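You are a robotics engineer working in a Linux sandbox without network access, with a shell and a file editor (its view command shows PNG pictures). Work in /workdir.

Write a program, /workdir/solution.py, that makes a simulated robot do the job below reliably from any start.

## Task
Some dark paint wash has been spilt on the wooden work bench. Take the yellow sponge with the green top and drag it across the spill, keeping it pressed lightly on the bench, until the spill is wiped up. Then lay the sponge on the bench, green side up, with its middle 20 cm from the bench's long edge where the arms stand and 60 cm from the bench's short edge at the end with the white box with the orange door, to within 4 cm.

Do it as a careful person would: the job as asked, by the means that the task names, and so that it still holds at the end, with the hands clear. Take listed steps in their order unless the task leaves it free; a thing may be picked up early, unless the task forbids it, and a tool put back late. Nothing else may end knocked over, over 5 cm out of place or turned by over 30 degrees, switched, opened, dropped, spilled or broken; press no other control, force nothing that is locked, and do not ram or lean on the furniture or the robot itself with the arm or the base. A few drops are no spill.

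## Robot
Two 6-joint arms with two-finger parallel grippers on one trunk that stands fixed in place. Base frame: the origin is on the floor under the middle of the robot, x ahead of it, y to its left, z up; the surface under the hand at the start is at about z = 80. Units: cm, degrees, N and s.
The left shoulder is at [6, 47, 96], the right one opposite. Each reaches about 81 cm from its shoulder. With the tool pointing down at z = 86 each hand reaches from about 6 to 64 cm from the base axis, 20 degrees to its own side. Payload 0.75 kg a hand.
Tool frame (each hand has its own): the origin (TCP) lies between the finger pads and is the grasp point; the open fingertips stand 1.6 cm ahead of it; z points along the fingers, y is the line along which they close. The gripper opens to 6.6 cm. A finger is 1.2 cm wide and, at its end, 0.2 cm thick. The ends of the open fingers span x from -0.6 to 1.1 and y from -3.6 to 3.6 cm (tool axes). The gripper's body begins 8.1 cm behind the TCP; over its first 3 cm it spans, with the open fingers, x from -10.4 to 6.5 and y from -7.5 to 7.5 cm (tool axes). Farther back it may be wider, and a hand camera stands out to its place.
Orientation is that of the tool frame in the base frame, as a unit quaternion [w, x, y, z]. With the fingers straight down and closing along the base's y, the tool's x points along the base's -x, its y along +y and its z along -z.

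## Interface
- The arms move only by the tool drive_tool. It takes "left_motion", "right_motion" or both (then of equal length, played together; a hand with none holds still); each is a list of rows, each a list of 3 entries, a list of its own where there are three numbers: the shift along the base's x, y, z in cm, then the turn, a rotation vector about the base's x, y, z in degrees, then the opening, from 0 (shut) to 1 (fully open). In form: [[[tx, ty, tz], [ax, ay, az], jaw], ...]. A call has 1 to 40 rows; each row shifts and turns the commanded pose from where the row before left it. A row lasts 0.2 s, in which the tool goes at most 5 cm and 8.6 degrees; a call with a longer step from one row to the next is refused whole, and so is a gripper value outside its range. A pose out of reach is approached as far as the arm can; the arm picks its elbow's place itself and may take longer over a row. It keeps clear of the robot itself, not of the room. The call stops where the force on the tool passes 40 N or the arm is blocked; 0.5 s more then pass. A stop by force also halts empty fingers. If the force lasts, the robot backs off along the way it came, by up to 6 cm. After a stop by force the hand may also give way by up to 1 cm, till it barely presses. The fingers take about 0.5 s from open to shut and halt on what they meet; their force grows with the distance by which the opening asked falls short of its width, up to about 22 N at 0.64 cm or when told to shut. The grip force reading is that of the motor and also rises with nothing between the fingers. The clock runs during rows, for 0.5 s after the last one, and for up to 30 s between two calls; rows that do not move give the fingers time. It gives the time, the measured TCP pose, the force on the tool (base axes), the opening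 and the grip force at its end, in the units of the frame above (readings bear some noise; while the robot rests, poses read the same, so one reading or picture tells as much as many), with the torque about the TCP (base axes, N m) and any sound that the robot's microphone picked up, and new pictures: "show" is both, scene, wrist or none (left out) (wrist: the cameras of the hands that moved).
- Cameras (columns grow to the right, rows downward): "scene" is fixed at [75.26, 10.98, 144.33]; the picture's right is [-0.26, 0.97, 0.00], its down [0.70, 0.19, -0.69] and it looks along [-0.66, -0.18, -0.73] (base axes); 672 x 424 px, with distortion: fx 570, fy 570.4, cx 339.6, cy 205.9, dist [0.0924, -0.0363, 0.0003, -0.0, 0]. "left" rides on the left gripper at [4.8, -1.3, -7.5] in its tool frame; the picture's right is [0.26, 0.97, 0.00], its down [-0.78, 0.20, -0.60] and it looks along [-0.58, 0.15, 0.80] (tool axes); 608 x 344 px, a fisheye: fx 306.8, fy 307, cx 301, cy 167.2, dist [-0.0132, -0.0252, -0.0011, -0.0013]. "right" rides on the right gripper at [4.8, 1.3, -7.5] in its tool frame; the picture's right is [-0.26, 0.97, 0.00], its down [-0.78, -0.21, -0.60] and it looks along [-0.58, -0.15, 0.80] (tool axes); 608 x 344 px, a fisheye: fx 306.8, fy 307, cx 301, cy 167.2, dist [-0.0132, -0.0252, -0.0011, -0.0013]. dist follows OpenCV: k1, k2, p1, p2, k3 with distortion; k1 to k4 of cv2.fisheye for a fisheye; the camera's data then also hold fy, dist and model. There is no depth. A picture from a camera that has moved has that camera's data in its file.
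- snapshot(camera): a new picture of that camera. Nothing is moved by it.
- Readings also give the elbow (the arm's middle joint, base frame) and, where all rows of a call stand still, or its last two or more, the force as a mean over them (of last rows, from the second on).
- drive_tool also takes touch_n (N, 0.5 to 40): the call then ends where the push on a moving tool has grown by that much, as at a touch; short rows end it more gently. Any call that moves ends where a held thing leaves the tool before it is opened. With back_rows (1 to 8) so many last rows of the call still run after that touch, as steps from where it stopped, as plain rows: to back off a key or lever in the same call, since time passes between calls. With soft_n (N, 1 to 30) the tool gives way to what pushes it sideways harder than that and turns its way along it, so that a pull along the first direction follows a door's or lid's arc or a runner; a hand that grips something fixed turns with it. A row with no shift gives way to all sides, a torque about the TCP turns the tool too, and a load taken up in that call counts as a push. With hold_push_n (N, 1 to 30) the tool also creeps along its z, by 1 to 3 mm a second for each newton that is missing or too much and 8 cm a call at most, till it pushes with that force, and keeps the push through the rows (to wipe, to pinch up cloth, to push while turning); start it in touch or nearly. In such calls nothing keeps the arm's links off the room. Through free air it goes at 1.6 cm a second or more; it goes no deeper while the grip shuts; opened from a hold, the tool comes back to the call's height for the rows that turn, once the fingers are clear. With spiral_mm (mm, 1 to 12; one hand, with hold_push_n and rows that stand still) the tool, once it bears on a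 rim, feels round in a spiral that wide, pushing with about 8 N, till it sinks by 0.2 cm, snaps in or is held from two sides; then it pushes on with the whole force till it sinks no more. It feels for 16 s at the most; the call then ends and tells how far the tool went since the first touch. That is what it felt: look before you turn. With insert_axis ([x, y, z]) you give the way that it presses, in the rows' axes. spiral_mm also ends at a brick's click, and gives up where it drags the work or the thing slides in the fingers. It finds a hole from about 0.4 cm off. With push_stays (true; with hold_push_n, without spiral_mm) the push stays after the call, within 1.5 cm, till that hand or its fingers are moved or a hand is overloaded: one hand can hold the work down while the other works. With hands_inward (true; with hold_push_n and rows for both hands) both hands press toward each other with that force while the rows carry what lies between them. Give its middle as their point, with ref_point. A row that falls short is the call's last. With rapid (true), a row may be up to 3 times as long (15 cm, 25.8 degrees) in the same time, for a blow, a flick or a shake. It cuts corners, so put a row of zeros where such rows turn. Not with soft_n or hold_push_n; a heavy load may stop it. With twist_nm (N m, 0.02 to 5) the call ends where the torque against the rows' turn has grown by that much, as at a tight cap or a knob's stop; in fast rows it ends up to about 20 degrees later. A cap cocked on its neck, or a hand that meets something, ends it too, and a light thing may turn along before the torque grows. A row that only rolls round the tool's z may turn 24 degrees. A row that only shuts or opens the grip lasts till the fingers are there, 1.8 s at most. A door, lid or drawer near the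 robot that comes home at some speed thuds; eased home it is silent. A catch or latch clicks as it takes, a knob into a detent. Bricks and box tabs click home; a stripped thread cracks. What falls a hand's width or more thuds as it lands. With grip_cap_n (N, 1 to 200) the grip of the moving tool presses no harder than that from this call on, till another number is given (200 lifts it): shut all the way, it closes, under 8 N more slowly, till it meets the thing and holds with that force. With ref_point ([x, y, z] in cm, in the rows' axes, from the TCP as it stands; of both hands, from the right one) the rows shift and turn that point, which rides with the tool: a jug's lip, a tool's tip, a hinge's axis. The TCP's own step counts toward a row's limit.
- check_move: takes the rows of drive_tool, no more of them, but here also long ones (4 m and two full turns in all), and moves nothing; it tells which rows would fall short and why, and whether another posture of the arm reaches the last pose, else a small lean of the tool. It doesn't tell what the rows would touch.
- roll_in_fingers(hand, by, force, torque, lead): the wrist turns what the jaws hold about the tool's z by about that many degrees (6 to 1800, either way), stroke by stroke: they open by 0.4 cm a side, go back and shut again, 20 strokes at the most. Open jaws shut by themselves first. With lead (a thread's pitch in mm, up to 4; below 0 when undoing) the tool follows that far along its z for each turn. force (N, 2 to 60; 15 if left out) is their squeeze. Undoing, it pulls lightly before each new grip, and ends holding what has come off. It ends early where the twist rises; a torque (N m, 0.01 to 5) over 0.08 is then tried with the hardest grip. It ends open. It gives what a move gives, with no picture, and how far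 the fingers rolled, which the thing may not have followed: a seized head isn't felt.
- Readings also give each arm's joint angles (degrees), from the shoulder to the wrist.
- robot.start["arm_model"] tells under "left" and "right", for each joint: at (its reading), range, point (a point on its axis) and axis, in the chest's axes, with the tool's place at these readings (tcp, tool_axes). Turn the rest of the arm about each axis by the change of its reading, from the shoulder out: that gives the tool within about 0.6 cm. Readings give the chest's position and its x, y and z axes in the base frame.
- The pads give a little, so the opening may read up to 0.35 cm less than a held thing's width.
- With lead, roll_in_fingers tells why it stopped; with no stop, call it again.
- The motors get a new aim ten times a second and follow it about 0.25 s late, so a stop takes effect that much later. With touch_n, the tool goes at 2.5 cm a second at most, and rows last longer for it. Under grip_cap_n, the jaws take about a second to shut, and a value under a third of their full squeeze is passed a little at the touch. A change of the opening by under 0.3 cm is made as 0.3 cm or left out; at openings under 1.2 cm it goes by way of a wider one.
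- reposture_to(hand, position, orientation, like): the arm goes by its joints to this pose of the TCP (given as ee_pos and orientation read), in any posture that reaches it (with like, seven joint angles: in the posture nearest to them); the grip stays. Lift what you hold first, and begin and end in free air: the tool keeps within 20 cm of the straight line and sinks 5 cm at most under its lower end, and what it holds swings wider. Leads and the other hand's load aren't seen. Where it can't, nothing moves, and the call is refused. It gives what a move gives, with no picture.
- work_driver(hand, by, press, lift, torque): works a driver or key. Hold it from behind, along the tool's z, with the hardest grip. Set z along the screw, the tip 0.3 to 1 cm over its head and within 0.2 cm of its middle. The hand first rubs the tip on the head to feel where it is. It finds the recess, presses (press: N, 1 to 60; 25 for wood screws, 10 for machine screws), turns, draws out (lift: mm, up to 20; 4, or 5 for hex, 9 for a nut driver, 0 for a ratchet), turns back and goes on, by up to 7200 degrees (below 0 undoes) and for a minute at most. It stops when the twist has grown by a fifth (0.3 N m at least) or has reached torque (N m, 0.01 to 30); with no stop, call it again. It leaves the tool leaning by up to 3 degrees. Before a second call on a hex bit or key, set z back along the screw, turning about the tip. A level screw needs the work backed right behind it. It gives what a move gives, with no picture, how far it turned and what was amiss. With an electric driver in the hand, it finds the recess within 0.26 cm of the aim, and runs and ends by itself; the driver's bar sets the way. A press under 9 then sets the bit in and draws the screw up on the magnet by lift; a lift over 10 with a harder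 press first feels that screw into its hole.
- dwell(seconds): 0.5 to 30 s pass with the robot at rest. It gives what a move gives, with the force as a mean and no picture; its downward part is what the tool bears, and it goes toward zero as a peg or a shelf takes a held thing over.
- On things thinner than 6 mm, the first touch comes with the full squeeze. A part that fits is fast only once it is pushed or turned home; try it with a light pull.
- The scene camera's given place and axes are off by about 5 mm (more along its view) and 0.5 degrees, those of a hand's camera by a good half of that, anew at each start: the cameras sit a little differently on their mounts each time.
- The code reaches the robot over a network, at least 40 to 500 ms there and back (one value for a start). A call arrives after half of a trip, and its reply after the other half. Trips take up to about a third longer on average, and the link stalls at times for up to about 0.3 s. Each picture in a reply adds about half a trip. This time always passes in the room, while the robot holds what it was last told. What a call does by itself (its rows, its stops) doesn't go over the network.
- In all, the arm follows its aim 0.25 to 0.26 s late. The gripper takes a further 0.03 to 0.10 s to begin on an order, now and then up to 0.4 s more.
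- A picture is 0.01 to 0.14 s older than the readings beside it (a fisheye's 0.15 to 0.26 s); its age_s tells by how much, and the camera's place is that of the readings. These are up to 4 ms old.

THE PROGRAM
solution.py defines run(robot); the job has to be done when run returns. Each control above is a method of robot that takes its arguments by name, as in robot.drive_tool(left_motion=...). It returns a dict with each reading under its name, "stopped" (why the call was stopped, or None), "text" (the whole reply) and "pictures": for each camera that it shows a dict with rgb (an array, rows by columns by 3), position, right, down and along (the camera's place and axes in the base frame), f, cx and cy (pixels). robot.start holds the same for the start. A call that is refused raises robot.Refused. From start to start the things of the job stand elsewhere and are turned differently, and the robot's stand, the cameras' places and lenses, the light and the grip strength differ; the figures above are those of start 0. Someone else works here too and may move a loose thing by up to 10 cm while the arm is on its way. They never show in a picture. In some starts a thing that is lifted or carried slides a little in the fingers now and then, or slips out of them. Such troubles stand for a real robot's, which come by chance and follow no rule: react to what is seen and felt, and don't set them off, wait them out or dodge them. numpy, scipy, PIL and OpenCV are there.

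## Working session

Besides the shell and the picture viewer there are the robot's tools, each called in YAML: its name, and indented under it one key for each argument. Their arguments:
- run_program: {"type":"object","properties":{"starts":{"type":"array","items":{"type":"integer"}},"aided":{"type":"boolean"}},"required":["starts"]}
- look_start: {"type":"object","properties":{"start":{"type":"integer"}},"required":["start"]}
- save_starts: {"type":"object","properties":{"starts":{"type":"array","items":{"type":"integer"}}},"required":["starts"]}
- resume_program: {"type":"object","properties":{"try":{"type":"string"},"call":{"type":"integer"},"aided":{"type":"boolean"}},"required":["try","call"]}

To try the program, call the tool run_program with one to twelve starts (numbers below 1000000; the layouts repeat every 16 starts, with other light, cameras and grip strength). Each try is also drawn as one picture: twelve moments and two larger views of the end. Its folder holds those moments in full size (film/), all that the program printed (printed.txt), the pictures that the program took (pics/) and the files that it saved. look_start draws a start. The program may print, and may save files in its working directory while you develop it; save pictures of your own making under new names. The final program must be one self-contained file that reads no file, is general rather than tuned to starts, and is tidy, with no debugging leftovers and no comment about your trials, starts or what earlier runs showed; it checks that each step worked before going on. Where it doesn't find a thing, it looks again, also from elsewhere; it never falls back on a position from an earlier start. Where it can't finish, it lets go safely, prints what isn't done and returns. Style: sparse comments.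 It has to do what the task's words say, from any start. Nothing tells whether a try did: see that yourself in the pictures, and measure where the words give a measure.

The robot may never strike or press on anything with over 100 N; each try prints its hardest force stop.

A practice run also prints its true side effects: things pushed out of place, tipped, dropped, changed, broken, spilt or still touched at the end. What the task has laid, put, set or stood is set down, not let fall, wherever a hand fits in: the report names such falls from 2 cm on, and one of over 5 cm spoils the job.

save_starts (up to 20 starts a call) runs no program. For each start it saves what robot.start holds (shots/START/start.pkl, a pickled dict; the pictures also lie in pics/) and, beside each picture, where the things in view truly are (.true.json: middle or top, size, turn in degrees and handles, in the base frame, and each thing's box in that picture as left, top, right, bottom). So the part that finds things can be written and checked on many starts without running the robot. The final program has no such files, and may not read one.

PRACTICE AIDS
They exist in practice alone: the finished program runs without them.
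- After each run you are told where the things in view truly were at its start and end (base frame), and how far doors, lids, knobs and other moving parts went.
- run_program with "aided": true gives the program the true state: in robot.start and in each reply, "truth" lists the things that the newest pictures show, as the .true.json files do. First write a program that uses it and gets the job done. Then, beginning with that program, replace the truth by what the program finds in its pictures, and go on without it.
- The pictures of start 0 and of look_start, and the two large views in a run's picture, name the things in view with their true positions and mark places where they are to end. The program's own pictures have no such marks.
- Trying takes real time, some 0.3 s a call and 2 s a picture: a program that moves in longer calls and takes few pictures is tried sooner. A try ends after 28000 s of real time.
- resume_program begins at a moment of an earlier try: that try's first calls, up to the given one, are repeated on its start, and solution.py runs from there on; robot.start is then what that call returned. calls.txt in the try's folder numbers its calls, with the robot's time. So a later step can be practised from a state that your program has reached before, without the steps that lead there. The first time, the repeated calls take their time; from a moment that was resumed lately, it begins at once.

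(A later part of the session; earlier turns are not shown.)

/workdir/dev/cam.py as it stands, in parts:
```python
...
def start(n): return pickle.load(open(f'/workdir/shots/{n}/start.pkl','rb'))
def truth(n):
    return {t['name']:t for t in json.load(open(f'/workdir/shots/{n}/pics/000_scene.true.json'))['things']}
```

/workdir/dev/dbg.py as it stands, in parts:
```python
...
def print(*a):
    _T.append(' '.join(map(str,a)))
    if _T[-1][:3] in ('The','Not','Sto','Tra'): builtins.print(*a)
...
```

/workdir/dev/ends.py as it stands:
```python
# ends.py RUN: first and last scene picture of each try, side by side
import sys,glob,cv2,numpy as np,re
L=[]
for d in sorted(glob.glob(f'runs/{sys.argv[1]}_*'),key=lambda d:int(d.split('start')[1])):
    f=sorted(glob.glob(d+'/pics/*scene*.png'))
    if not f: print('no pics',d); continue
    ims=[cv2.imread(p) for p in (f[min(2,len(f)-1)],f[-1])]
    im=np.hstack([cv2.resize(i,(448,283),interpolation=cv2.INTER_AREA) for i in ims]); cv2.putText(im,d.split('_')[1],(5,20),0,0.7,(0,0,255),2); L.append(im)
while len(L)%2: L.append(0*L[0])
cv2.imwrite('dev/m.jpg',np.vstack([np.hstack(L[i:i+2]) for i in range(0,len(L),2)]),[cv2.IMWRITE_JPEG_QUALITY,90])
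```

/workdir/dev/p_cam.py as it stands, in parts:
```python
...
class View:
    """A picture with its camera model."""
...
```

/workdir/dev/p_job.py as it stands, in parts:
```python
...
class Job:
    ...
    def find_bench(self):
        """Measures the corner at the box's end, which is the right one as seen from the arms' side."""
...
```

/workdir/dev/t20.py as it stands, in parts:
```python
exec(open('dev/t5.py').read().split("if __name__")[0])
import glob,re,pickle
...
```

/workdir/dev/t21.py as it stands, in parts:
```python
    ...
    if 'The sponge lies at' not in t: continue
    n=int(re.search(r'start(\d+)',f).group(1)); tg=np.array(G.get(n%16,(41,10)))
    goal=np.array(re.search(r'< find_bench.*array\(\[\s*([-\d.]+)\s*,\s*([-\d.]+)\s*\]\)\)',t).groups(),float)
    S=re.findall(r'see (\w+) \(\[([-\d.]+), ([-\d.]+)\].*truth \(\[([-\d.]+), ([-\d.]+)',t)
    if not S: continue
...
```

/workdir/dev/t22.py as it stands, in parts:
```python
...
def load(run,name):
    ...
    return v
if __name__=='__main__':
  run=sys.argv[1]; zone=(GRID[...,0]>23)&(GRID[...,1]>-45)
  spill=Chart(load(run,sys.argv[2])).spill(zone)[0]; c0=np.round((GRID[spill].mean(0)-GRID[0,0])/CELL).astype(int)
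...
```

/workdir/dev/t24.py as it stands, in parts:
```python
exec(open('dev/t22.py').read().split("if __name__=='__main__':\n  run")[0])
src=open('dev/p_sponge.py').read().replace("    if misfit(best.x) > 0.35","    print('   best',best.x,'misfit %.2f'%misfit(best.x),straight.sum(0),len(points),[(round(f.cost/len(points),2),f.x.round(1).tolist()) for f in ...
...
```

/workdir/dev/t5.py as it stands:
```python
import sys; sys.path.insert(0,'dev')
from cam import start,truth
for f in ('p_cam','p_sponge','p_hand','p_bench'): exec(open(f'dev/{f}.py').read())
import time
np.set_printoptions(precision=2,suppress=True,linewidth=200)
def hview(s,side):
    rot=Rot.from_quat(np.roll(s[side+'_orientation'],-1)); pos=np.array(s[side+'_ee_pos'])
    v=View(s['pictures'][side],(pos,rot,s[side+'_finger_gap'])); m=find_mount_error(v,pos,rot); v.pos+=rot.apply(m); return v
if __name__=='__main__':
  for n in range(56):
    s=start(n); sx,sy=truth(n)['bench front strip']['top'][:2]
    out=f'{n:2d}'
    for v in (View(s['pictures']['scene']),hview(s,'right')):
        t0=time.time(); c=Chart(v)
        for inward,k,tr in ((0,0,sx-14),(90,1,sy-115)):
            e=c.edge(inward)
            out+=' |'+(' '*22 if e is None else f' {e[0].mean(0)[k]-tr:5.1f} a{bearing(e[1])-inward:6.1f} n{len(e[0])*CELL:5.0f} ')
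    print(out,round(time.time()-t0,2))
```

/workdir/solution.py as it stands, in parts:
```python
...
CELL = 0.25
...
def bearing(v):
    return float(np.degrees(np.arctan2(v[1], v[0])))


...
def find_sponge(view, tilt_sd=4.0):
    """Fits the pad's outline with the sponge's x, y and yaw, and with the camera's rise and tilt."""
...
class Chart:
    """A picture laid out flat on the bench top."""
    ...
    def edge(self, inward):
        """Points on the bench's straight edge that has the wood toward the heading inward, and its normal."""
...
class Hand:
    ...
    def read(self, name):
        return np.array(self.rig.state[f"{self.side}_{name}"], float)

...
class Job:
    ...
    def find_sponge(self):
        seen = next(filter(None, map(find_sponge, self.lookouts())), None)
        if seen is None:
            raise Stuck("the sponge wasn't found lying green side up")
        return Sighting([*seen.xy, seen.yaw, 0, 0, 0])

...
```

run_program:
  starts: [208,209,210,211,212,213,214,215,216,217,218,220]

```text
start 208: the program ran to its end; ended at 101 s after 80 calls; force stops 0; side effects: none; picture: runs/024_start208/film.png
truly, at the start (base frame, cm): sponge middle [39.5, 5.1, 81.6], turned 42.0 degrees; bench front strip top [35.0, 60.0, 80.0], turned -90.0 degrees; miniature cushion middle [51.0, 17.5, 80.4], turned -86.0 degrees; miniature log middle [52.9, 11.0, 80.7], turned -90.0 degrees; miniature log middle [53.2, 7.9, 80.7], turned -90.0 degrees; miniature log middle [53.8, 9.8, 80.7], turned -90.0 degrees; log dish middle [53.5, 8.5, 80.7], turned -90.0 degrees; miniature log middle [54.1, 6.2, 80.7], turned -90.0 degrees; miniature cushion middle [53.8, 21.6, 80.4], turned -55.0 degrees; miniature cushion middle [50.4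, 27.4, 80.4], turned -122.0 degrees; miniature book middle [58.0, 13.6, 80.2], turned -55.0 degrees; miniature book middle [58.6, 16.3, 80.2], turned -80.0 degrees; miniature book middle [58.0, 19.0, 80.2], turned -105.0 degrees; white brick panel middle [54.5, -6.0, 80.5], turned -88.0 degrees; miniature potted palm middle [58.0, 25.0, 81.1], turned -70.0 degrees; grey brick panel middle [55.0, -19.5, 80.5], turned -93.0 degrees
truly, at the end (base frame, cm): sponge middle [40.4, 6.2, 81.6], turned 56.0 degrees; miniature cushion middle [50.4, 27.4, 80.4], turned -122.0 degrees; stirring stick middle [52.5, -36.0, 80.1], turned -84.0 degrees; miniature cushion middle [53.2, 30.8, 80.4], turned -78.0 degrees; mixing cup middle [55.0, -49.0, 82.5], turned -90.0 degrees; miniature cushion middle [53.8, 21.6, 80.4], turned -55.0 degrees; miniature cushion middle [51.0, 17.5, 80.4], turned -86.0 degrees; blue glue brush middle [58.1, -31.8, 80.4], turned -92.0 degrees; miniature potted palm middle [58.0, 25.0, 81.1], turned -70.0 degrees; grey brick panel middle [55.0, -19.5, 80.5], turned -93.0 degrees; red paint brush middle [61.4, -31.3, 80.4], turned -86.0 degrees; miniature console table middle [64.0, 30.0, 81.8], turned -88.0 degrees; miniature book middle [58.0, 19.0, 80.2], turned -105.0 degrees; miniature log middle [52.9, 11.0, 80.7], turned -90.0 degrees; brush water jar middle [66.0, -45.0, 84.2], turned -90.0 degrees; miniature book middle [58.6, 16.3, 80.2], turned -80.0 degrees
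The spill is wiped up.
The sponge lies at its place.

start 209: the program ran to its end; ended at 106 s after 82 calls; force stops 0; side effects: none; picture: runs/024_start209/film.png
truly, at the start (base frame, cm): sponge middle [44.0, 13.4, 81.6], turned -113.0 degrees; bench front strip top [35.0, 70.0, 80.0], turned -90.0 degrees; miniature cushion middle [50.4, 37.4, 80.4], turned -122.0 degrees; miniature cushion middle [53.2, 40.8, 80.4], turned -78.0 degrees; miniature cushion middle [53.8, 31.6, 80.4], turned -55.0 degrees; miniature cushion middle [51.0, 27.5, 80.4], turned -86.0 degrees; miniature potted palm middle [58.0, 35.0, 81.1], turned -70.0 degrees; miniature console table middle [64.0, 40.0, 81.8], turned -88.0 degrees; miniature log middle [52.9, 21.0, 80.7], turned -90.0 degrees; miniature log middle [53.8, 19.8, 80.7], turned -90.0 degrees; miniature coffee table middle [66.0, 33.5, 81.0], turned -93.0 degrees; log dish middle [53.5, 18.5, 80.7], turned -90.0 degrees; miniature log middle [53.2, 17.9, 80.7], turned -90.0 degrees; miniature log middle [54.1, 16.2, 80.7], turned -90.0 degrees; miniature floor lamp middle [70.5, 25.0, 84.1], turned -90.0 degrees; grey brick panel middle [55.0, -9.5, 80.5], turned -93.0 degrees
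truly, at the end (base frame, cm): sponge middle [41.5, 15.2, 81.6], turned -36.0 degrees; miniature cushion middle [50.4, 37.4, 80.4], turned -122.0 degrees; mixing cup middle [55.0, -39.0, 82.5], turned -90.0 degrees; miniature cushion middle [51.0, 27.5, 80.4], turned -86.0 degrees; miniature cushion middle [53.2, 40.8, 80.4], turned -78.0 degrees; stirring stick middle [52.5, -26.0, 80.1], turned -84.0 degrees; miniature cushion middle [53.8, 31.6, 80.4], turned -55.0 degrees; miniature potted palm middle [58.0, 35.0, 81.1], turned -70.0 degrees; miniature book middle [58.0, 29.0, 80.2], turned -105.0 degrees; log dish middle [53.5, 18.5, 80.7], turned -90.0 degrees; miniature log middle [53.2, 17.9, 80.7], turned -90.0 degrees; blue glue brush middle [58.1, -21.8, 80.4], turned -92.0 degrees; miniature log middle [54.1, 16.2, 80.7], turned -90.0 degrees; miniature console table middle [64.0, 40.0, 81.8], turned -88.0 degrees; brush water jar middle [66.0, -35.0, 84.2], turned -90.0 degrees; red paint brush middle [61.4, -21.3, 80.4], turned -86.0 degrees
The spill is wiped up.
The sponge lies at its place.

start 210: the program ran to its end; ended at 91 s after 76 calls; force stops 0; side effects: none; picture: runs/024_start210/film.png
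truly, at the start (base frame, cm): sponge middle [41.4, 17.6, 81.6], turned -86.0 degrees; bench front strip top [35.0, 70.0, 80.0], turned -90.0 degrees; grey brick panel middle [55.0, -9.5, 80.5], turned -93.0 degrees; white brick panel middle [54.5, 4.0, 80.5], turned -88.0 degrees; stirring stick middle [52.5, -26.0, 80.1], turned -84.0 degrees; miniature cushion middle [51.0, 27.5, 80.4], turned -86.0 degrees; blue glue brush middle [58.1, -21.8, 80.4], turned -92.0 degrees; miniature cushion middle [50.4, 37.4, 80.4], turned -122.0 degrees; miniature log middle [52.9, 21.0, 80.7], turned -90.0 degrees; miniature cushion middle [53.8, 31.6, 80.4], turned -55.0 degrees; miniature log middle [53.8, 19.8, 80.7], turned -90.0 degrees; log dish middle [53.5, 18.5, 80.7], turned -90.0 degrees; red paint brush middle [61.4, -21.3, 80.4], turned -86.0 degrees; miniature cushion middle [53.2, 40.8, 80.4], turned -78.0 degrees; miniature potted palm middle [58.0, 35.0, 81.1], turned -70.0 degrees; miniature book middle [58.0, 29.0, 80.2], turned -105.0 degrees
truly, at the end (base frame, cm): sponge middle [40.7, 16.1, 81.6], turned -42.0 degrees; mixing cup middle [55.0, -39.0, 82.5], turned -90.0 degrees; miniature cushion middle [51.0, 27.5, 80.4], turned -86.0 degrees; miniature cushion middle [53.8, 31.6, 80.4], turned -55.0 degrees; stirring stick middle [52.5, -26.0, 80.1], turned -84.0 degrees; miniature potted palm middle [58.0, 35.0, 81.1], turned -70.0 degrees; miniature book middle [58.0, 29.0, 80.2], turned -105.0 degrees; log dish middle [53.5, 18.5, 80.7], turned -90.0 degrees; miniature book middle [58.6, 26.3, 80.2], turned -80.0 degrees; blue glue brush middle [58.1, -21.8, 80.4], turned -92.0 degrees; miniature log middle [54.1, 16.2, 80.7], turned -90.0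 degrees; miniature console table middle [64.0, 40.0, 81.8], turned -88.0 degrees; brush water jar middle [66.0, -35.0, 84.2], turned -90.0 degrees; red paint brush middle [61.4, -21.3, 80.4], turned -86.0 degrees; miniature coffee table middle [66.0, 33.5, 81.0], turned -93.0 degrees; grey brick panel middle [55.0, -9.5, 80.5], turned -93.0 degrees
truly, parts that move: miniature lamp switch slides from 0 (shut) to 4 (open) mm: 0 at the start, 0 to 0 on the way, 0 at the end
The spill is wiped up.
The sponge lies at its place.

start 211: the program ran to its end; ended at 106 s after 81 calls; force stops 0; side effects: none; picture: runs/024_start211/film.png
truly, at the start (base frame, cm): sponge middle [37.5, 16.8, 81.6], turned -11.0 degrees; bench front strip top [35.0, 65.0, 80.0], turned -90.0 degrees; miniature cushion middle [50.4, 32.4, 80.4], turned -122.0 degrees; miniature cushion middle [53.2, 35.8, 80.4], turned -78.0 degrees; miniature cushion middle [51.0, 22.5, 80.4], turned -86.0 degrees; miniature cushion middle [53.8, 26.6, 80.4], turned -55.0 degrees; miniature potted palm middle [58.0, 30.0, 81.1], turned -70.0 degrees; miniature book middle [58.0, 24.0, 80.2], turned -105.0 degrees; miniature log middle [52.9, 16.0, 80.7], turned -90.0 degrees; white brick panel middle [54.5, -1.0, 80.5], turned -88.0 degrees; grey brick panel middle [55.0, -14.5, 80.5], turned -93.0 degrees; miniature console table middle [64.0, 35.0, 81.8], turned -88.0 degrees; miniature log middle [53.8, 14.8, 80.7], turned -90.0 degrees; log dish middle [53.5, 13.5, 80.7], turned -90.0 degrees; miniature log middle [53.2, 12.9, 80.7], turned -90.0 degrees; miniature vase middle [63.5, 23.0, 80.8], turned -90.0 degrees
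truly, at the end (base frame, cm): sponge middle [42.0, 8.6, 81.6], turned -49.0 degrees; stirring stick middle [52.5, -31.0, 80.1], turned -84.0 degrees; mixing cup middle [55.0, -44.0, 82.5], turned -90.0 degrees; miniature cushion middle [51.0, 22.5, 80.4], turned -86.0 degrees; miniature cushion middle [53.8, 26.6, 80.4], turned -55.0 degrees; blue glue brush middle [58.1, -26.8, 80.4], turned -92.0 degrees; miniature book middle [58.0, 24.0, 80.2], turned -105.0 degrees; miniature log middle [52.9, 16.0, 80.7], turned -90.0 degrees; miniature console table middle [64.0, 35.0, 81.8], turned -88.0 degrees; red paint brush middle [61.4, -26.3, 80.4], turned -86.0 degrees; miniature log middle [53.8, 14.8, 80.7], turned -90.0 degrees; grey brick panel middle [55.0, -14.5, 80.5], turned -93.0 degrees; miniature book middle [58.6, 21.3, 80.2], turned -80.0 degrees; log dish middle [53.5, 13.5, 80.7], turned -90.0 degrees; miniature log middle [53.2, 12.9, 80.7], turned -90.0 degrees; miniature book middle [58.0, 18.6, 80.2], turned -55.0 degrees
The spill is wiped up.
The sponge lies at its place.

start 212: the program ran to its end; ended at 146 s after 83 calls; force stops 0; side effects: none; picture: runs/024_start212/film.png
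truly, at the start (base frame, cm): sponge middle [29.6, 5.1, 81.6], turned 39.0 degrees; bench front strip top [35.0, 60.0, 80.0], turned -90.0 degrees; grey brick panel middle [55.0, -19.5, 80.5], turned -93.0 degrees; stirring stick middle [52.5, -36.0, 80.1], turned -84.0 degrees; white brick panel middle [54.5, -6.0, 80.5], turned -88.0 degrees; blue glue brush middle [58.1, -31.8, 80.4], turned -92.0 degrees; miniature cushion middle [51.0, 17.5, 80.4], turned -86.0 degrees; red paint brush middle [61.4, -31.3, 80.4], turned -86.0 degrees; miniature log middle [52.9, 11.0, 80.7], turned -90.0 degrees; miniature log middle [53.2, 7.9, 80.7], turned -90.0 degrees; miniature log middle [53.8, 9.8, 80.7], turned -90.0 degrees; log dish middle [53.5, 8.5, 80.7], turned -90.0 degrees; dark wash pot lid middle [68.6, -26.6, 85.3], turned -90.0 degrees; grey paint pot lid middle [69.5, -20.0, 85.3], turned -90.0 degrees; miniature log middle [54.1, 6.2, 80.7], turned -90.0 degrees; miniature cushion middle [50.4, 27.4, 80.4], turned -122.0 degrees
truly, at the end (base frame, cm): sponge middle [42.2, 5.7, 81.6], turned 57.0 degrees; bench front strip top [35.0, 60.0, 80.0], turned -90.0 degrees; stirring stick middle [52.5, -36.0, 80.1], turned -84.0 degrees; miniature cushion middle [50.4, 27.4, 80.4], turned -122.0 degrees; miniature cushion middle [53.2, 30.8, 80.4], turned -78.0 degrees; mixing cup middle [55.0, -49.0, 82.5], turned -90.0 degrees; miniature cushion middle [53.8, 21.6, 80.4], turned -55.0 degrees; blue glue brush middle [58.1, -31.8, 80.4], turned -92.0 degrees; miniature cushion middle [51.0, 17.5, 80.4], turned -86.0 degrees; miniature potted palm middle [58.0, 25.0, 81.1], turned -70.0 degrees; grey brick panel middle [55.0, -19.5, 80.5], turned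 -93.0 degrees; red paint brush middle [61.4, -31.3, 80.4], turned -86.0 degrees; miniature console table middle [64.0, 30.0, 81.8], turned -88.0 degrees; miniature book middle [58.0, 19.0, 80.2], turned -105.0 degrees; miniature log middle [52.9, 11.0, 80.7], turned -90.0 degrees; brush water jar middle [66.0, -45.0, 84.2], turned -90.0 degrees
The spill is wiped up.
The sponge lies at its place.

start 213: the program ran to its end; ended at 103 s after 78 calls; force stops 0; side effects: none; picture: runs/024_start213/film.png
truly, at the start (base frame, cm): sponge middle [39.2, 5.1, 81.6], turned 52.0 degrees; bench front strip top [35.0, 65.0, 80.0], turned -90.0 degrees; grey brick panel middle [55.0, -14.5, 80.5], turned -93.0 degrees; stirring stick middle [52.5, -31.0, 80.1], turned -84.0 degrees; white brick panel middle [54.5, -1.0, 80.5], turned -88.0 degrees; blue glue brush middle [58.1, -26.8, 80.4], turned -92.0 degrees; red paint brush middle [61.4, -26.3, 80.4], turned -86.0 degrees; dark wash pot lid middle [68.6, -21.6, 85.3], turned -90.0 degrees; miniature cushion middle [51.0, 22.5, 80.4], turned -86.0 degrees; grey paint pot lid middle [69.5, -15.0, 85.3], turned -90.0 degrees; miniature log middle [52.9, 16.0, 80.7], turned -90.0 degrees; dark wash pot middle [68.6, -21.6, 82.8], turned -90.0 degrees; miniature log middle [53.2, 12.9, 80.7], turned -90.0 degrees; miniature log middle [53.8, 14.8, 80.7], turned -90.0 degrees; grey paint pot middle [69.5, -15.0, 82.8], turned -90.0 degrees; log dish middle [53.5, 13.5, 80.7], turned -90.0 degrees
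truly, at the end (base frame, cm): sponge middle [43.8, 10.4, 81.6], turned 138.0 degrees; miniature cushion middle [50.4, 32.4, 80.4], turned -122.0 degrees; stirring stick middle [52.5, -31.0, 80.1], turned -84.0 degrees; mixing cup middle [55.0, -44.0, 82.5], turned -90.0 degrees; miniature cushion middle [53.2, 35.8, 80.4], turned -78.0 degrees; miniature cushion middle [51.0, 22.5, 80.4], turned -86.0 degrees; miniature cushion middle [53.8, 26.6, 80.4], turned -55.0 degrees; miniature potted palm middle [58.0, 30.0, 81.1], turned -70.0 degrees; blue glue brush middle [58.1, -26.8, 80.4], turned -92.0 degrees; miniature log middle [52.9, 16.0, 80.7], turned -90.0 degrees; miniature book middle [58.0, 24.0, 80.2], turned -105.0 degrees; red paint brush middle [61.4, -26.3, 80.4], turned -86.0 degrees; miniature console table middle [64.0, 35.0, 81.8], turned -88.0 degrees; miniature log middle [53.8, 14.8, 80.7], turned -90.0 degrees; miniature book middle [58.6, 21.3, 80.2], turned -80.0 degrees; grey brick panel middle [55.0, -14.5, 80.5], turned -93.0 degrees
The spill is wiped up.
The sponge lies at its place.

start 214: the program ran to its end; ended at 104 s after 75 calls; force stops 0; side effects: none; picture: runs/024_start214/film.png
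truly, at the start (base frame, cm): sponge middle [29.3, 25.5, 81.6], turned -130.0 degrees; bench front strip top [35.0, 70.0, 80.0], turned -90.0 degrees; grey brick panel middle [55.0, -9.5, 80.5], turned -93.0 degrees; white brick panel middle [54.5, 4.0, 80.5], turned -88.0 degrees; miniature cushion middle [51.0, 27.5, 80.4], turned -86.0 degrees; miniature log middle [54.1, 16.2, 80.7], turned -90.0 degrees; miniature cushion middle [50.4, 37.4, 80.4], turned -122.0 degrees; miniature log middle [53.2, 17.9, 80.7], turned -90.0 degrees; miniature log middle [52.9, 21.0, 80.7], turned -90.0 degrees; stirring stick middle [52.5, -26.0, 80.1], turned -84.0 degrees; miniature cushion middle [53.8, 31.6, 80.4], turned -55.0 degrees; log dish middle [53.5, 18.5, 80.7], turned -90.0 degrees; miniature log middle [53.8, 19.8, 80.7], turned -90.0 degrees; blue glue brush middle [58.1, -21.8, 80.4], turned -92.0 degrees; miniature cushion middle [53.2, 40.8, 80.4], turned -78.0 degrees; plywood floor panel middle [66.5, 1.0, 80.4], turned -89.0 degrees
truly, at the end (base frame, cm): sponge middle [40.6, 14.5, 81.6], turned -46.0 degrees; miniature cushion middle [50.4, 37.4, 80.4], turned -122.0 degrees; mixing cup middle [55.0, -39.0, 82.5], turned -90.0 degrees; miniature cushion middle [51.0, 27.5, 80.4], turned -86.0 degrees; miniature cushion middle [53.8, 31.6, 80.4], turned -55.0 degrees; stirring stick middle [52.5, -26.0, 80.1], turned -84.0 degrees; miniature potted palm middle [58.0, 35.0, 81.1], turned -70.0 degrees; miniature log middle [52.9, 21.0, 80.7], turned -90.0 degrees; miniature book middle [58.0, 29.0, 80.2], turned -105.0 degrees; miniature log middle [53.8, 19.8, 80.7], turned -90.0 degrees; log dish middle [53.5, 18.5, 80.7], turned -90.0 degrees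; miniature log middle [53.2, 17.9, 80.7], turned -90.0 degrees; miniature book middle [58.6, 26.3, 80.2], turned -80.0 degrees; miniature book middle [58.0, 23.6, 80.2], turned -55.0 degrees; blue glue brush middle [58.1, -21.8, 80.4], turned -92.0 degrees; miniature log middle [54.1, 16.2, 80.7], turned -90.0 degrees
The spill is wiped up.
The sponge lies at its place.

start 215: the program ran to its end; ended at 105 s after 78 calls; force stops 0; side effects: none; picture: runs/024_start215/film.png
truly, at the start (base frame, cm): sponge middle [30.7, -1.0, 81.6], turned 15.0 degrees; bench front strip top [40.0, 60.0, 80.0], turned -90.0 degrees; miniature cushion middle [56.0, 17.5, 80.4], turned -86.0 degrees; miniature log middle [57.9, 11.0, 80.7], turned -90.0 degrees; miniature log middle [58.2, 7.9, 80.7], turned -90.0 degrees; log dish middle [58.5, 8.5, 80.7], turned -90.0 degrees; miniature log middle [58.8, 9.8, 80.7], turned -90.0 degrees; miniature log middle [59.1, 6.2, 80.7], turned -90.0 degrees; miniature cushion middle [55.4, 27.4, 80.4], turned -122.0 degrees; miniature cushion middle [58.8, 21.6, 80.4], turned -55.0 degrees; miniature book middle [63.0, 13.6, 80.2], turned -55.0 degrees; miniature book middle [63.6, 16.3, 80.2], turned -80.0 degrees; miniature book middle [63.0, 19.0, 80.2], turned -105.0 degrees; white brick panel middle [59.5, -6.0, 80.5], turned -88.0 degrees; miniature cushion middle [58.2, 30.8, 80.4], turned -78.0 degrees; miniature potted palm middle [63.0, 25.0, 81.1], turned -70.0 degrees
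truly, at the end (base frame, cm): sponge middle [45.0, 4.7, 81.6], turned 51.0 degrees; miniature cushion middle [55.4, 27.4, 80.4], turned -122.0 degrees; stirring stick middle [57.5, -36.0, 80.1], turned -84.0 degrees; miniature cushion middle [58.2, 30.8, 80.4], turned -78.0 degrees; mixing cup middle [60.0, -49.0, 82.5], turned -90.0 degrees; miniature cushion middle [56.0, 17.5, 80.4], turned -86.0 degrees; miniature cushion middle [58.8, 21.6, 80.4], turned -55.0 degrees; blue glue brush middle [63.1, -31.8, 80.4], turned -92.0 degrees; miniature potted palm middle [63.0, 25.0, 81.1], turned -70.0 degrees; grey brick panel middle [60.0, -19.5, 80.5], turned -93.0 degrees; red paint brush middle [66.4, -31.3, 80.4], turned -86.0 degrees; miniature book middle [63.0, 19.0, 80.2], turned -105.0 degrees; miniature log middle [57.9, 11.0, 80.7], turned -90.0 degrees; miniature console table middle [69.0, 30.0, 81.8], turned -88.0 degrees
The spill is wiped up.
The sponge lies at its place.

start 216: the program ran to its end; ended at 135 s after 91 calls; force stops 0; side effects: none; picture: runs/024_start216/film.png
truly, at the start (base frame, cm): sponge middle [45.3, 21.7, 81.6], turned 99.0 degrees; bench front strip top [40.0, 70.0, 80.0], turned -90.0 degrees; grey brick panel middle [60.0, -9.5, 80.5], turned -93.0 degrees; white brick panel middle [59.5, 4.0, 80.5], turned -88.0 degrees; stirring stick middle [57.5, -26.0, 80.1], turned -84.0 degrees; blue glue brush middle [63.1, -21.8, 80.4], turned -92.0 degrees; miniature cushion middle [56.0, 27.5, 80.4], turned -86.0 degrees; miniature cushion middle [55.4, 37.4, 80.4], turned -122.0 degrees; miniature log middle [57.9, 21.0, 80.7], turned -90.0 degrees; miniature log middle [59.1, 16.2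, 80.7], turned -90.0 degrees; red paint brush middle [66.4, -21.3, 80.4], turned -86.0 degrees; miniature log middle [58.2, 17.9, 80.7], turned -90.0 degrees; miniature log middle [58.8, 19.8, 80.7], turned -90.0 degrees; miniature cushion middle [58.8, 31.6, 80.4], turned -55.0 degrees; log dish middle [58.5, 18.5, 80.7], turned -90.0 degrees; miniature cushion middle [58.2, 40.8, 80.4], turned -78.0 degrees
truly, at the end (base frame, cm): sponge middle [46.1, 15.4, 81.6], turned 145.0 degrees; bench front strip top [40.0, 70.0, 80.0], turned -90.0 degrees; miniature cushion middle [55.4, 37.4, 80.4], turned -122.0 degrees; miniature cushion middle [56.0, 27.5, 80.4], turned -86.0 degrees; mixing cup middle [60.0, -39.0, 82.5], turned -90.0 degrees; miniature cushion middle [58.2, 40.8, 80.4], turned -78.0 degrees; stirring stick middle [57.5, -26.0, 80.1], turned -84.0 degrees; miniature cushion middle [58.8, 31.6, 80.4], turned -55.0 degrees; miniature log middle [57.9, 21.0, 80.7], turned -90.0 degrees; miniature potted palm middle [63.0, 35.0, 81.1], turned -70.0 degrees; miniature log middle [58.8, 19.8, 80.7], turned -90.0 degrees; miniature log middle [58.2, 17.9, 80.7], turned -90.0 degrees; log dish middle [58.5, 18.5, 80.7], turned -90.0 degrees; miniature book middle [63.0, 29.0, 80.2], turned -105.0 degrees; miniature book middle [63.6, 26.3, 80.2], turned -80.0 degrees; miniature log middle [59.1, 16.2, 80.7], turned -90.0 degrees
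The spill is wiped up.
The sponge lies at its place.

start 217: the program ran to its end; ended at 119 s after 77 calls; force stops 0; side effects: none; picture: runs/024_start217/film.png
truly, at the start (base frame, cm): sponge middle [26.7, 18.0, 81.6], turned -158.0 degrees; bench front strip top [35.0, 65.0, 80.0], turned -90.0 degrees; miniature cushion middle [50.4, 32.4, 80.4], turned -122.0 degrees; miniature cushion middle [51.0, 22.5, 80.4], turned -86.0 degrees; miniature cushion middle [53.8, 26.6, 80.4], turned -55.0 degrees; miniature cushion middle [53.2, 35.8, 80.4], turned -78.0 degrees; miniature log middle [52.9, 16.0, 80.7], turned -90.0 degrees; miniature potted palm middle [58.0, 30.0, 81.1], turned -70.0 degrees; miniature log middle [53.8, 14.8, 80.7], turned -90.0 degrees; miniature book middle [58.0, 24.0, 80.2], turned -105.0 degrees; miniature log middle [53.2, 12.9, 80.7], turned -90.0 degrees; log dish middle [53.5, 13.5, 80.7], turned -90.0 degrees; miniature book middle [58.6, 21.3, 80.2], turned -80.0 degrees; miniature book middle [58.0, 18.6, 80.2], turned -55.0 degrees; miniature log middle [54.1, 11.2, 80.7], turned -90.0 degrees; white brick panel middle [54.5, -1.0, 80.5], turned -88.0 degrees
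truly, at the end (base frame, cm): sponge middle [40.4, 9.1, 81.6], turned 129.0 degrees; bench front strip top [35.0, 65.0, 80.0], turned -90.0 degrees; miniature cushion middle [50.4, 32.4, 80.4], turned -122.0 degrees; stirring stick middle [52.5, -31.0, 80.1], turned -84.0 degrees; mixing cup middle [55.0, -44.0, 82.5], turned -90.0 degrees; miniature cushion middle [53.2, 35.8, 80.4], turned -78.0 degrees; miniature cushion middle [51.0, 22.5, 80.4], turned -86.0 degrees; miniature cushion middle [53.8, 26.6, 80.4], turned -55.0 degrees; blue glue brush middle [58.1, -26.8, 80.4], turned -92.0 degrees; miniature book middle [58.0, 24.0, 80.2], turned -105.0 degrees; miniature log middle [52.9, 16.0, 80.7], turned -90.0 degrees; red paint brush middle [61.4, -26.3, 80.4], turned -86.0 degrees; miniature console table middle [64.0, 35.0, 81.8], turned -88.0 degrees; grey brick panel middle [55.0, -14.5, 80.5], turned -93.0 degrees; miniature log middle [53.8, 14.8, 80.7], turned -90.0 degrees; miniature book middle [58.6, 21.3, 80.2], turned -80.0 degrees
The spill is wiped up.
The sponge lies at its place.

start 218: the program ran to its end; ended at 106 s after 82 calls; force stops 0; side effects: none; picture: runs/024_start218/film.png
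truly, at the start (base frame, cm): sponge middle [28.7, 5.8, 81.6], turned 12.0 degrees; bench front strip top [35.0, 60.0, 80.0], turned -90.0 degrees; miniature cushion middle [51.0, 17.5, 80.4], turned -86.0 degrees; miniature log middle [52.9, 11.0, 80.7], turned -90.0 degrees; miniature cushion middle [50.4, 27.4, 80.4], turned -122.0 degrees; miniature cushion middle [53.8, 21.6, 80.4], turned -55.0 degrees; miniature log middle [53.8, 9.8, 80.7], turned -90.0 degrees; miniature log middle [53.2, 7.9, 80.7], turned -90.0 degrees; log dish middle [53.5, 8.5, 80.7], turned -90.0 degrees; miniature log middle [54.1, 6.2, 80.7], turned -90.0 degrees; miniature book middle [58.0, 19.0, 80.2], turned -105.0 degrees; miniature cushion middle [53.2, 30.8, 80.4], turned -78.0 degrees; miniature book middle [58.0, 13.6, 80.2], turned -55.0 degrees; miniature potted palm middle [58.0, 25.0, 81.1], turned -70.0 degrees; miniature book middle [58.6, 16.3, 80.2], turned -80.0 degrees; miniature vase middle [63.5, 18.0, 80.8], turned -90.0 degrees
truly, at the end (base frame, cm): sponge middle [41.4, 5.3, 81.6], turned 56.0 degrees; bench front strip top [35.0, 60.0, 80.0], turned -90.0 degrees; miniature cushion middle [50.4, 27.4, 80.4], turned -122.0 degrees; stirring stick middle [52.5, -36.0, 80.1], turned -84.0 degrees; miniature cushion middle [53.2, 30.8, 80.4], turned -78.0 degrees; mixing cup middle [55.0, -49.0, 82.5], turned -90.0 degrees; miniature cushion middle [53.8, 21.6, 80.4], turned -55.0 degrees; miniature cushion middle [51.0, 17.5, 80.4], turned -86.0 degrees; blue glue brush middle [58.1, -31.8, 80.4], turned -92.0 degrees; miniature potted palm middle [58.0, 25.0, 81.1], turned -70.0 degrees; grey brick panel middle [55.0, -19.5, 80.5], turned -93.0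 degrees; red paint brush middle [61.4, -31.3, 80.4], turned -86.0 degrees; miniature console table middle [64.0, 30.0, 81.8], turned -88.0 degrees; miniature book middle [58.0, 19.0, 80.2], turned -105.0 degrees; miniature log middle [52.9, 11.0, 80.7], turned -90.0 degrees; brush water jar middle [66.0, -45.0, 84.2], turned -90.0 degrees
The spill is wiped up.
The sponge lies at its place.

start 220: the program ran to its end; ended at 99 s after 89 calls; force stops 0; side effects: none; picture: runs/024_start220/film.png
truly, at the start (base frame, cm): sponge middle [41.0, 13.0, 81.6], turned -26.0 degrees; bench front strip top [35.0, 65.0, 80.0], turned -90.0 degrees; grey brick panel middle [55.0, -14.5, 80.5], turned -93.0 degrees; white brick panel middle [54.5, -1.0, 80.5], turned -88.0 degrees; miniature cushion middle [51.0, 22.5, 80.4], turned -86.0 degrees; miniature log middle [52.9, 16.0, 80.7], turned -90.0 degrees; miniature log middle [53.2, 12.9, 80.7], turned -90.0 degrees; miniature log middle [53.8, 14.8, 80.7], turned -90.0 degrees; log dish middle [53.5, 13.5, 80.7], turned -90.0 degrees; miniature log middle [54.1, 11.2, 80.7], turned -90.0 degrees; stirring stick middle [52.5, -31.0, 80.1], turned -84.0 degrees; miniature cushion middle [53.8, 26.6, 80.4], turned -55.0 degrees; miniature cushion middle [50.4, 32.4, 80.4], turned -122.0 degrees; blue glue brush middle [58.1, -26.8, 80.4], turned -92.0 degrees; miniature book middle [58.0, 18.6, 80.2], turned -55.0 degrees; miniature book middle [58.6, 21.3, 80.2], turned -80.0 degrees
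truly, at the end (base frame, cm): sponge middle [41.7, 10.5, 81.6], turned -47.0 degrees; bench front strip top [35.0, 65.0, 80.0], turned -90.0 degrees; miniature cushion middle [50.4, 32.4, 80.4], turned -122.0 degrees; stirring stick middle [52.5, -31.0, 80.1], turned -84.0 degrees; mixing cup middle [55.0, -44.0, 82.5], turned -90.0 degrees; miniature cushion middle [53.2, 35.8, 80.4], turned -78.0 degrees; miniature cushion middle [51.0, 22.5, 80.4], turned -86.0 degrees; miniature cushion middle [53.8, 26.6, 80.4], turned -55.0 degrees; miniature potted palm middle [58.0, 30.0, 81.1], turned -70.0 degrees; blue glue brush middle [58.1, -26.8, 80.4], turned -92.0 degrees; miniature log middle [52.9, 16.0, 80.7], turned -90.0 degrees; miniature book middle [58.0, 24.0, 80.2], turned -105.0 degrees; miniature console table middle [64.0, 35.0, 81.8], turned -88.0 degrees; red paint brush middle [61.4, -26.3, 80.4], turned -86.0 degrees; miniature log middle [53.8, 14.8, 80.7], turned -90.0 degrees; miniature book middle [58.6, 21.3, 80.2], turned -80.0 degrees
The spill is wiped up.
The sponge lies at its place.
```

```bash
cd /workdir; cp solution.py dev/sol_v2.py; python dev/ends.py 024; cp dev/m.jpg dev/m_ends024.jpg; cat > dev/t26.py <<'E'
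exec(open('dev/t22.py').read().split("if __name__=='__main__':\n  run")[0])
import os
run=sys.argv[1]
for f in sorted(glob.glob(f'runs/{run}/pics/*.png')):
    n=os.path.basename(f)[:-4]
    if 'scene' in n or int(n[:3])<10:
        v=load(run,n); c=Chart(v); e=c.edge(0); s='scene' in n and find_sponge(v)
        print(n,v.pos,e and (e[0].mean(0),round(bearing(e[1]),1),len(e[0])*CELL),s and s.xy)
E
python dev/t26.py 024_start213
```

```text
000_left [ 26.3   16.29 113.24] (array([23.05, 40.75]), -2.2, 8.25) False
000_right [ 33.96 -14.56 105.83] None False
000_scene [ 95.23   6.45 173.81] (array([23.25,  0.82]), 0.0, 83.0) [40.59  4.97]
003_right [ 27.56 -46.61 104.07] None False
006_right [ 27.31 -47.41  98.16] None False
010_scene [ 95.23   6.45 173.81] (array([23.25, -2.38]), 0.0, 94.5) [40.58  4.95]
011_scene [ 95.23   6.45 173.81] (array([23.25, -2.38]), 0.0, 94.5) [40.6   4.96]
012_scene [ 95.23   6.45 173.81] (array([23.25, -2.38]), 0.0, 94.5) [40.59  4.97]
074_scene [ 95.23   6.45 173.81] (array([23.25, -5.64]), 0.0, 80.25) None
095_scene [ 95.23   6.45 173.81] (array([23.25, -2.38]), 0.0, 94.5) [45.07 10.34]
```

View /workdir/dev/m_ends024.jpg

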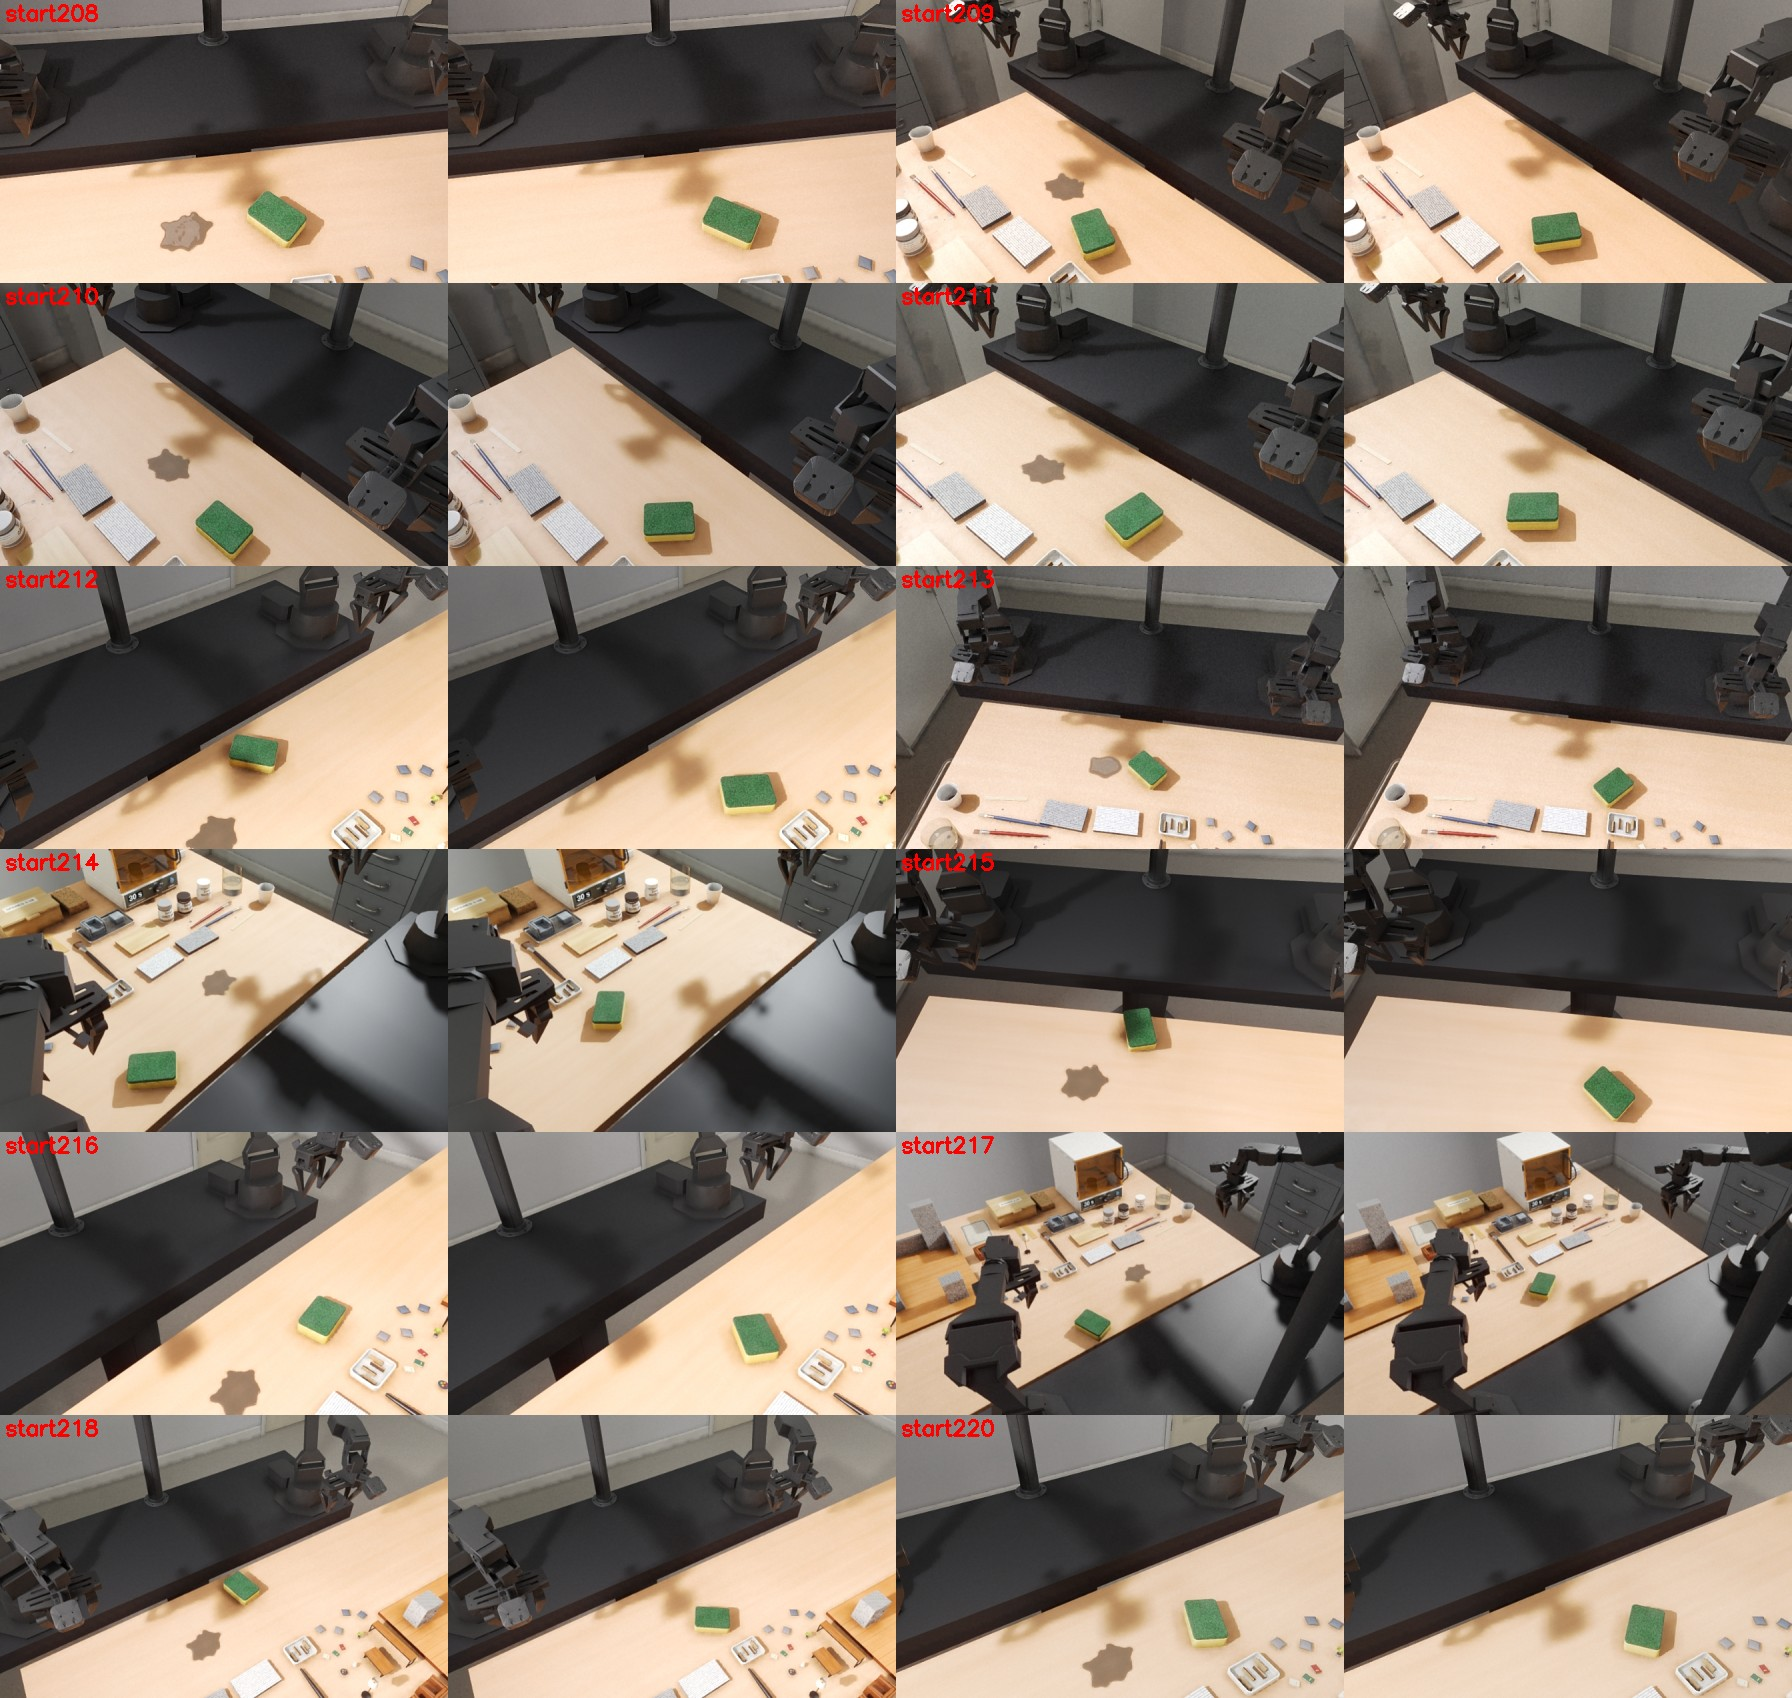

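```bash
cd /workdir; cat > dev/t27.py <<'E'
exec(open('dev/t5.py').read().split("if __name__")[0])
import glob,re
E=[]
for n in range(56):
    s=start(n); T=truth(n); sx,sy=T['bench front strip']['top'][:2]
    v=View(s['pictures']['scene']); f=find_sponge(v); p,nn=Chart(v).edge(0); c=np.array(T['sponge']['centre'][:2])
    ex=p[:,0].mean()-nn[1]/nn[0]*(c[1]-p[:,1].mean())-(sx-14)
    E.append([ex,f.xy[0]-c[0],ex-(f.xy[0]-c[0]),f.xy[1]-c[1]])
E=np.array(E); print('edge x | sponge x | diff | sponge y'); print('mean',E.mean(0),'sd',E.std(0),'max',np.abs(E).max(0))
G={0:(41,5),4:(41,5),10:(41,5),7:(46,5),1:(41,15),2:(41,15),6:(41,15),8:(46,15)}
R=[]
for f in sorted(glob.glob('runs/017*/trace.txt')+glob.glob('runs/02[12]*/trace.txt')):
    t=open(f).read()
    if 'The sponge lies at' not in t: continue
    n=int(re.search(r'start(\d+)',f).group(1)); tg=np.array(G.get(n%16,(41,10)))
    goal=np.array(re.search(r'< find_bench.*array\(\[\s*([-\d.]+)\s*,\s*([-\d.]+)\s*\]\)\)',t).groups(),float)
    S=re.findall(r'see (\w+) \(\[([-\d.]+), ([-\d.]+)\].*truth \(\[([-\d.]+), ([-\d.]+)',t)
    last=np.array(S[-1][1:3],float); tr=np.array(S[-1][3:],float); hand=np.array([s for s in S if s[0]=='hand'][-1][1:3],float)
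    R.append([*(tr-tg),*((last-goal)-(tr-tg)),*((hand-goal)-(tr-tg)),*(goal-tg),*(hand-tr)])
R=np.array(R); print(len(R),'true xy | scene meas. xy | hand meas. xy | goal xy | hand-truth xy'); print('mean',R.mean(0),'\nsd  ',R.std(0),'\nmax ',np.abs(R).max(0))
E
python dev/t27.py
```

```text
edge x | sponge x | diff | sponge y
mean [-0.18 -0.17 -0.02 -0.12] sd [0.63 0.51 0.48 0.47] max [1.5  1.58 1.1  1.7 ]
35 true xy | scene meas. xy | hand meas. xy | goal xy | hand-truth xy
mean [-0.04 -0.11 -0.09  0.04  0.13  0.15 -0.12 -0.06  0.01  0.08] 
sd   [0.66 0.83 0.47 0.77 0.7  0.71 0.59 0.48 0.27 0.51] 
max  [1.4  1.7  1.23 1.94 1.39 1.26 1.25 1.39 0.48 0.9 ]
```

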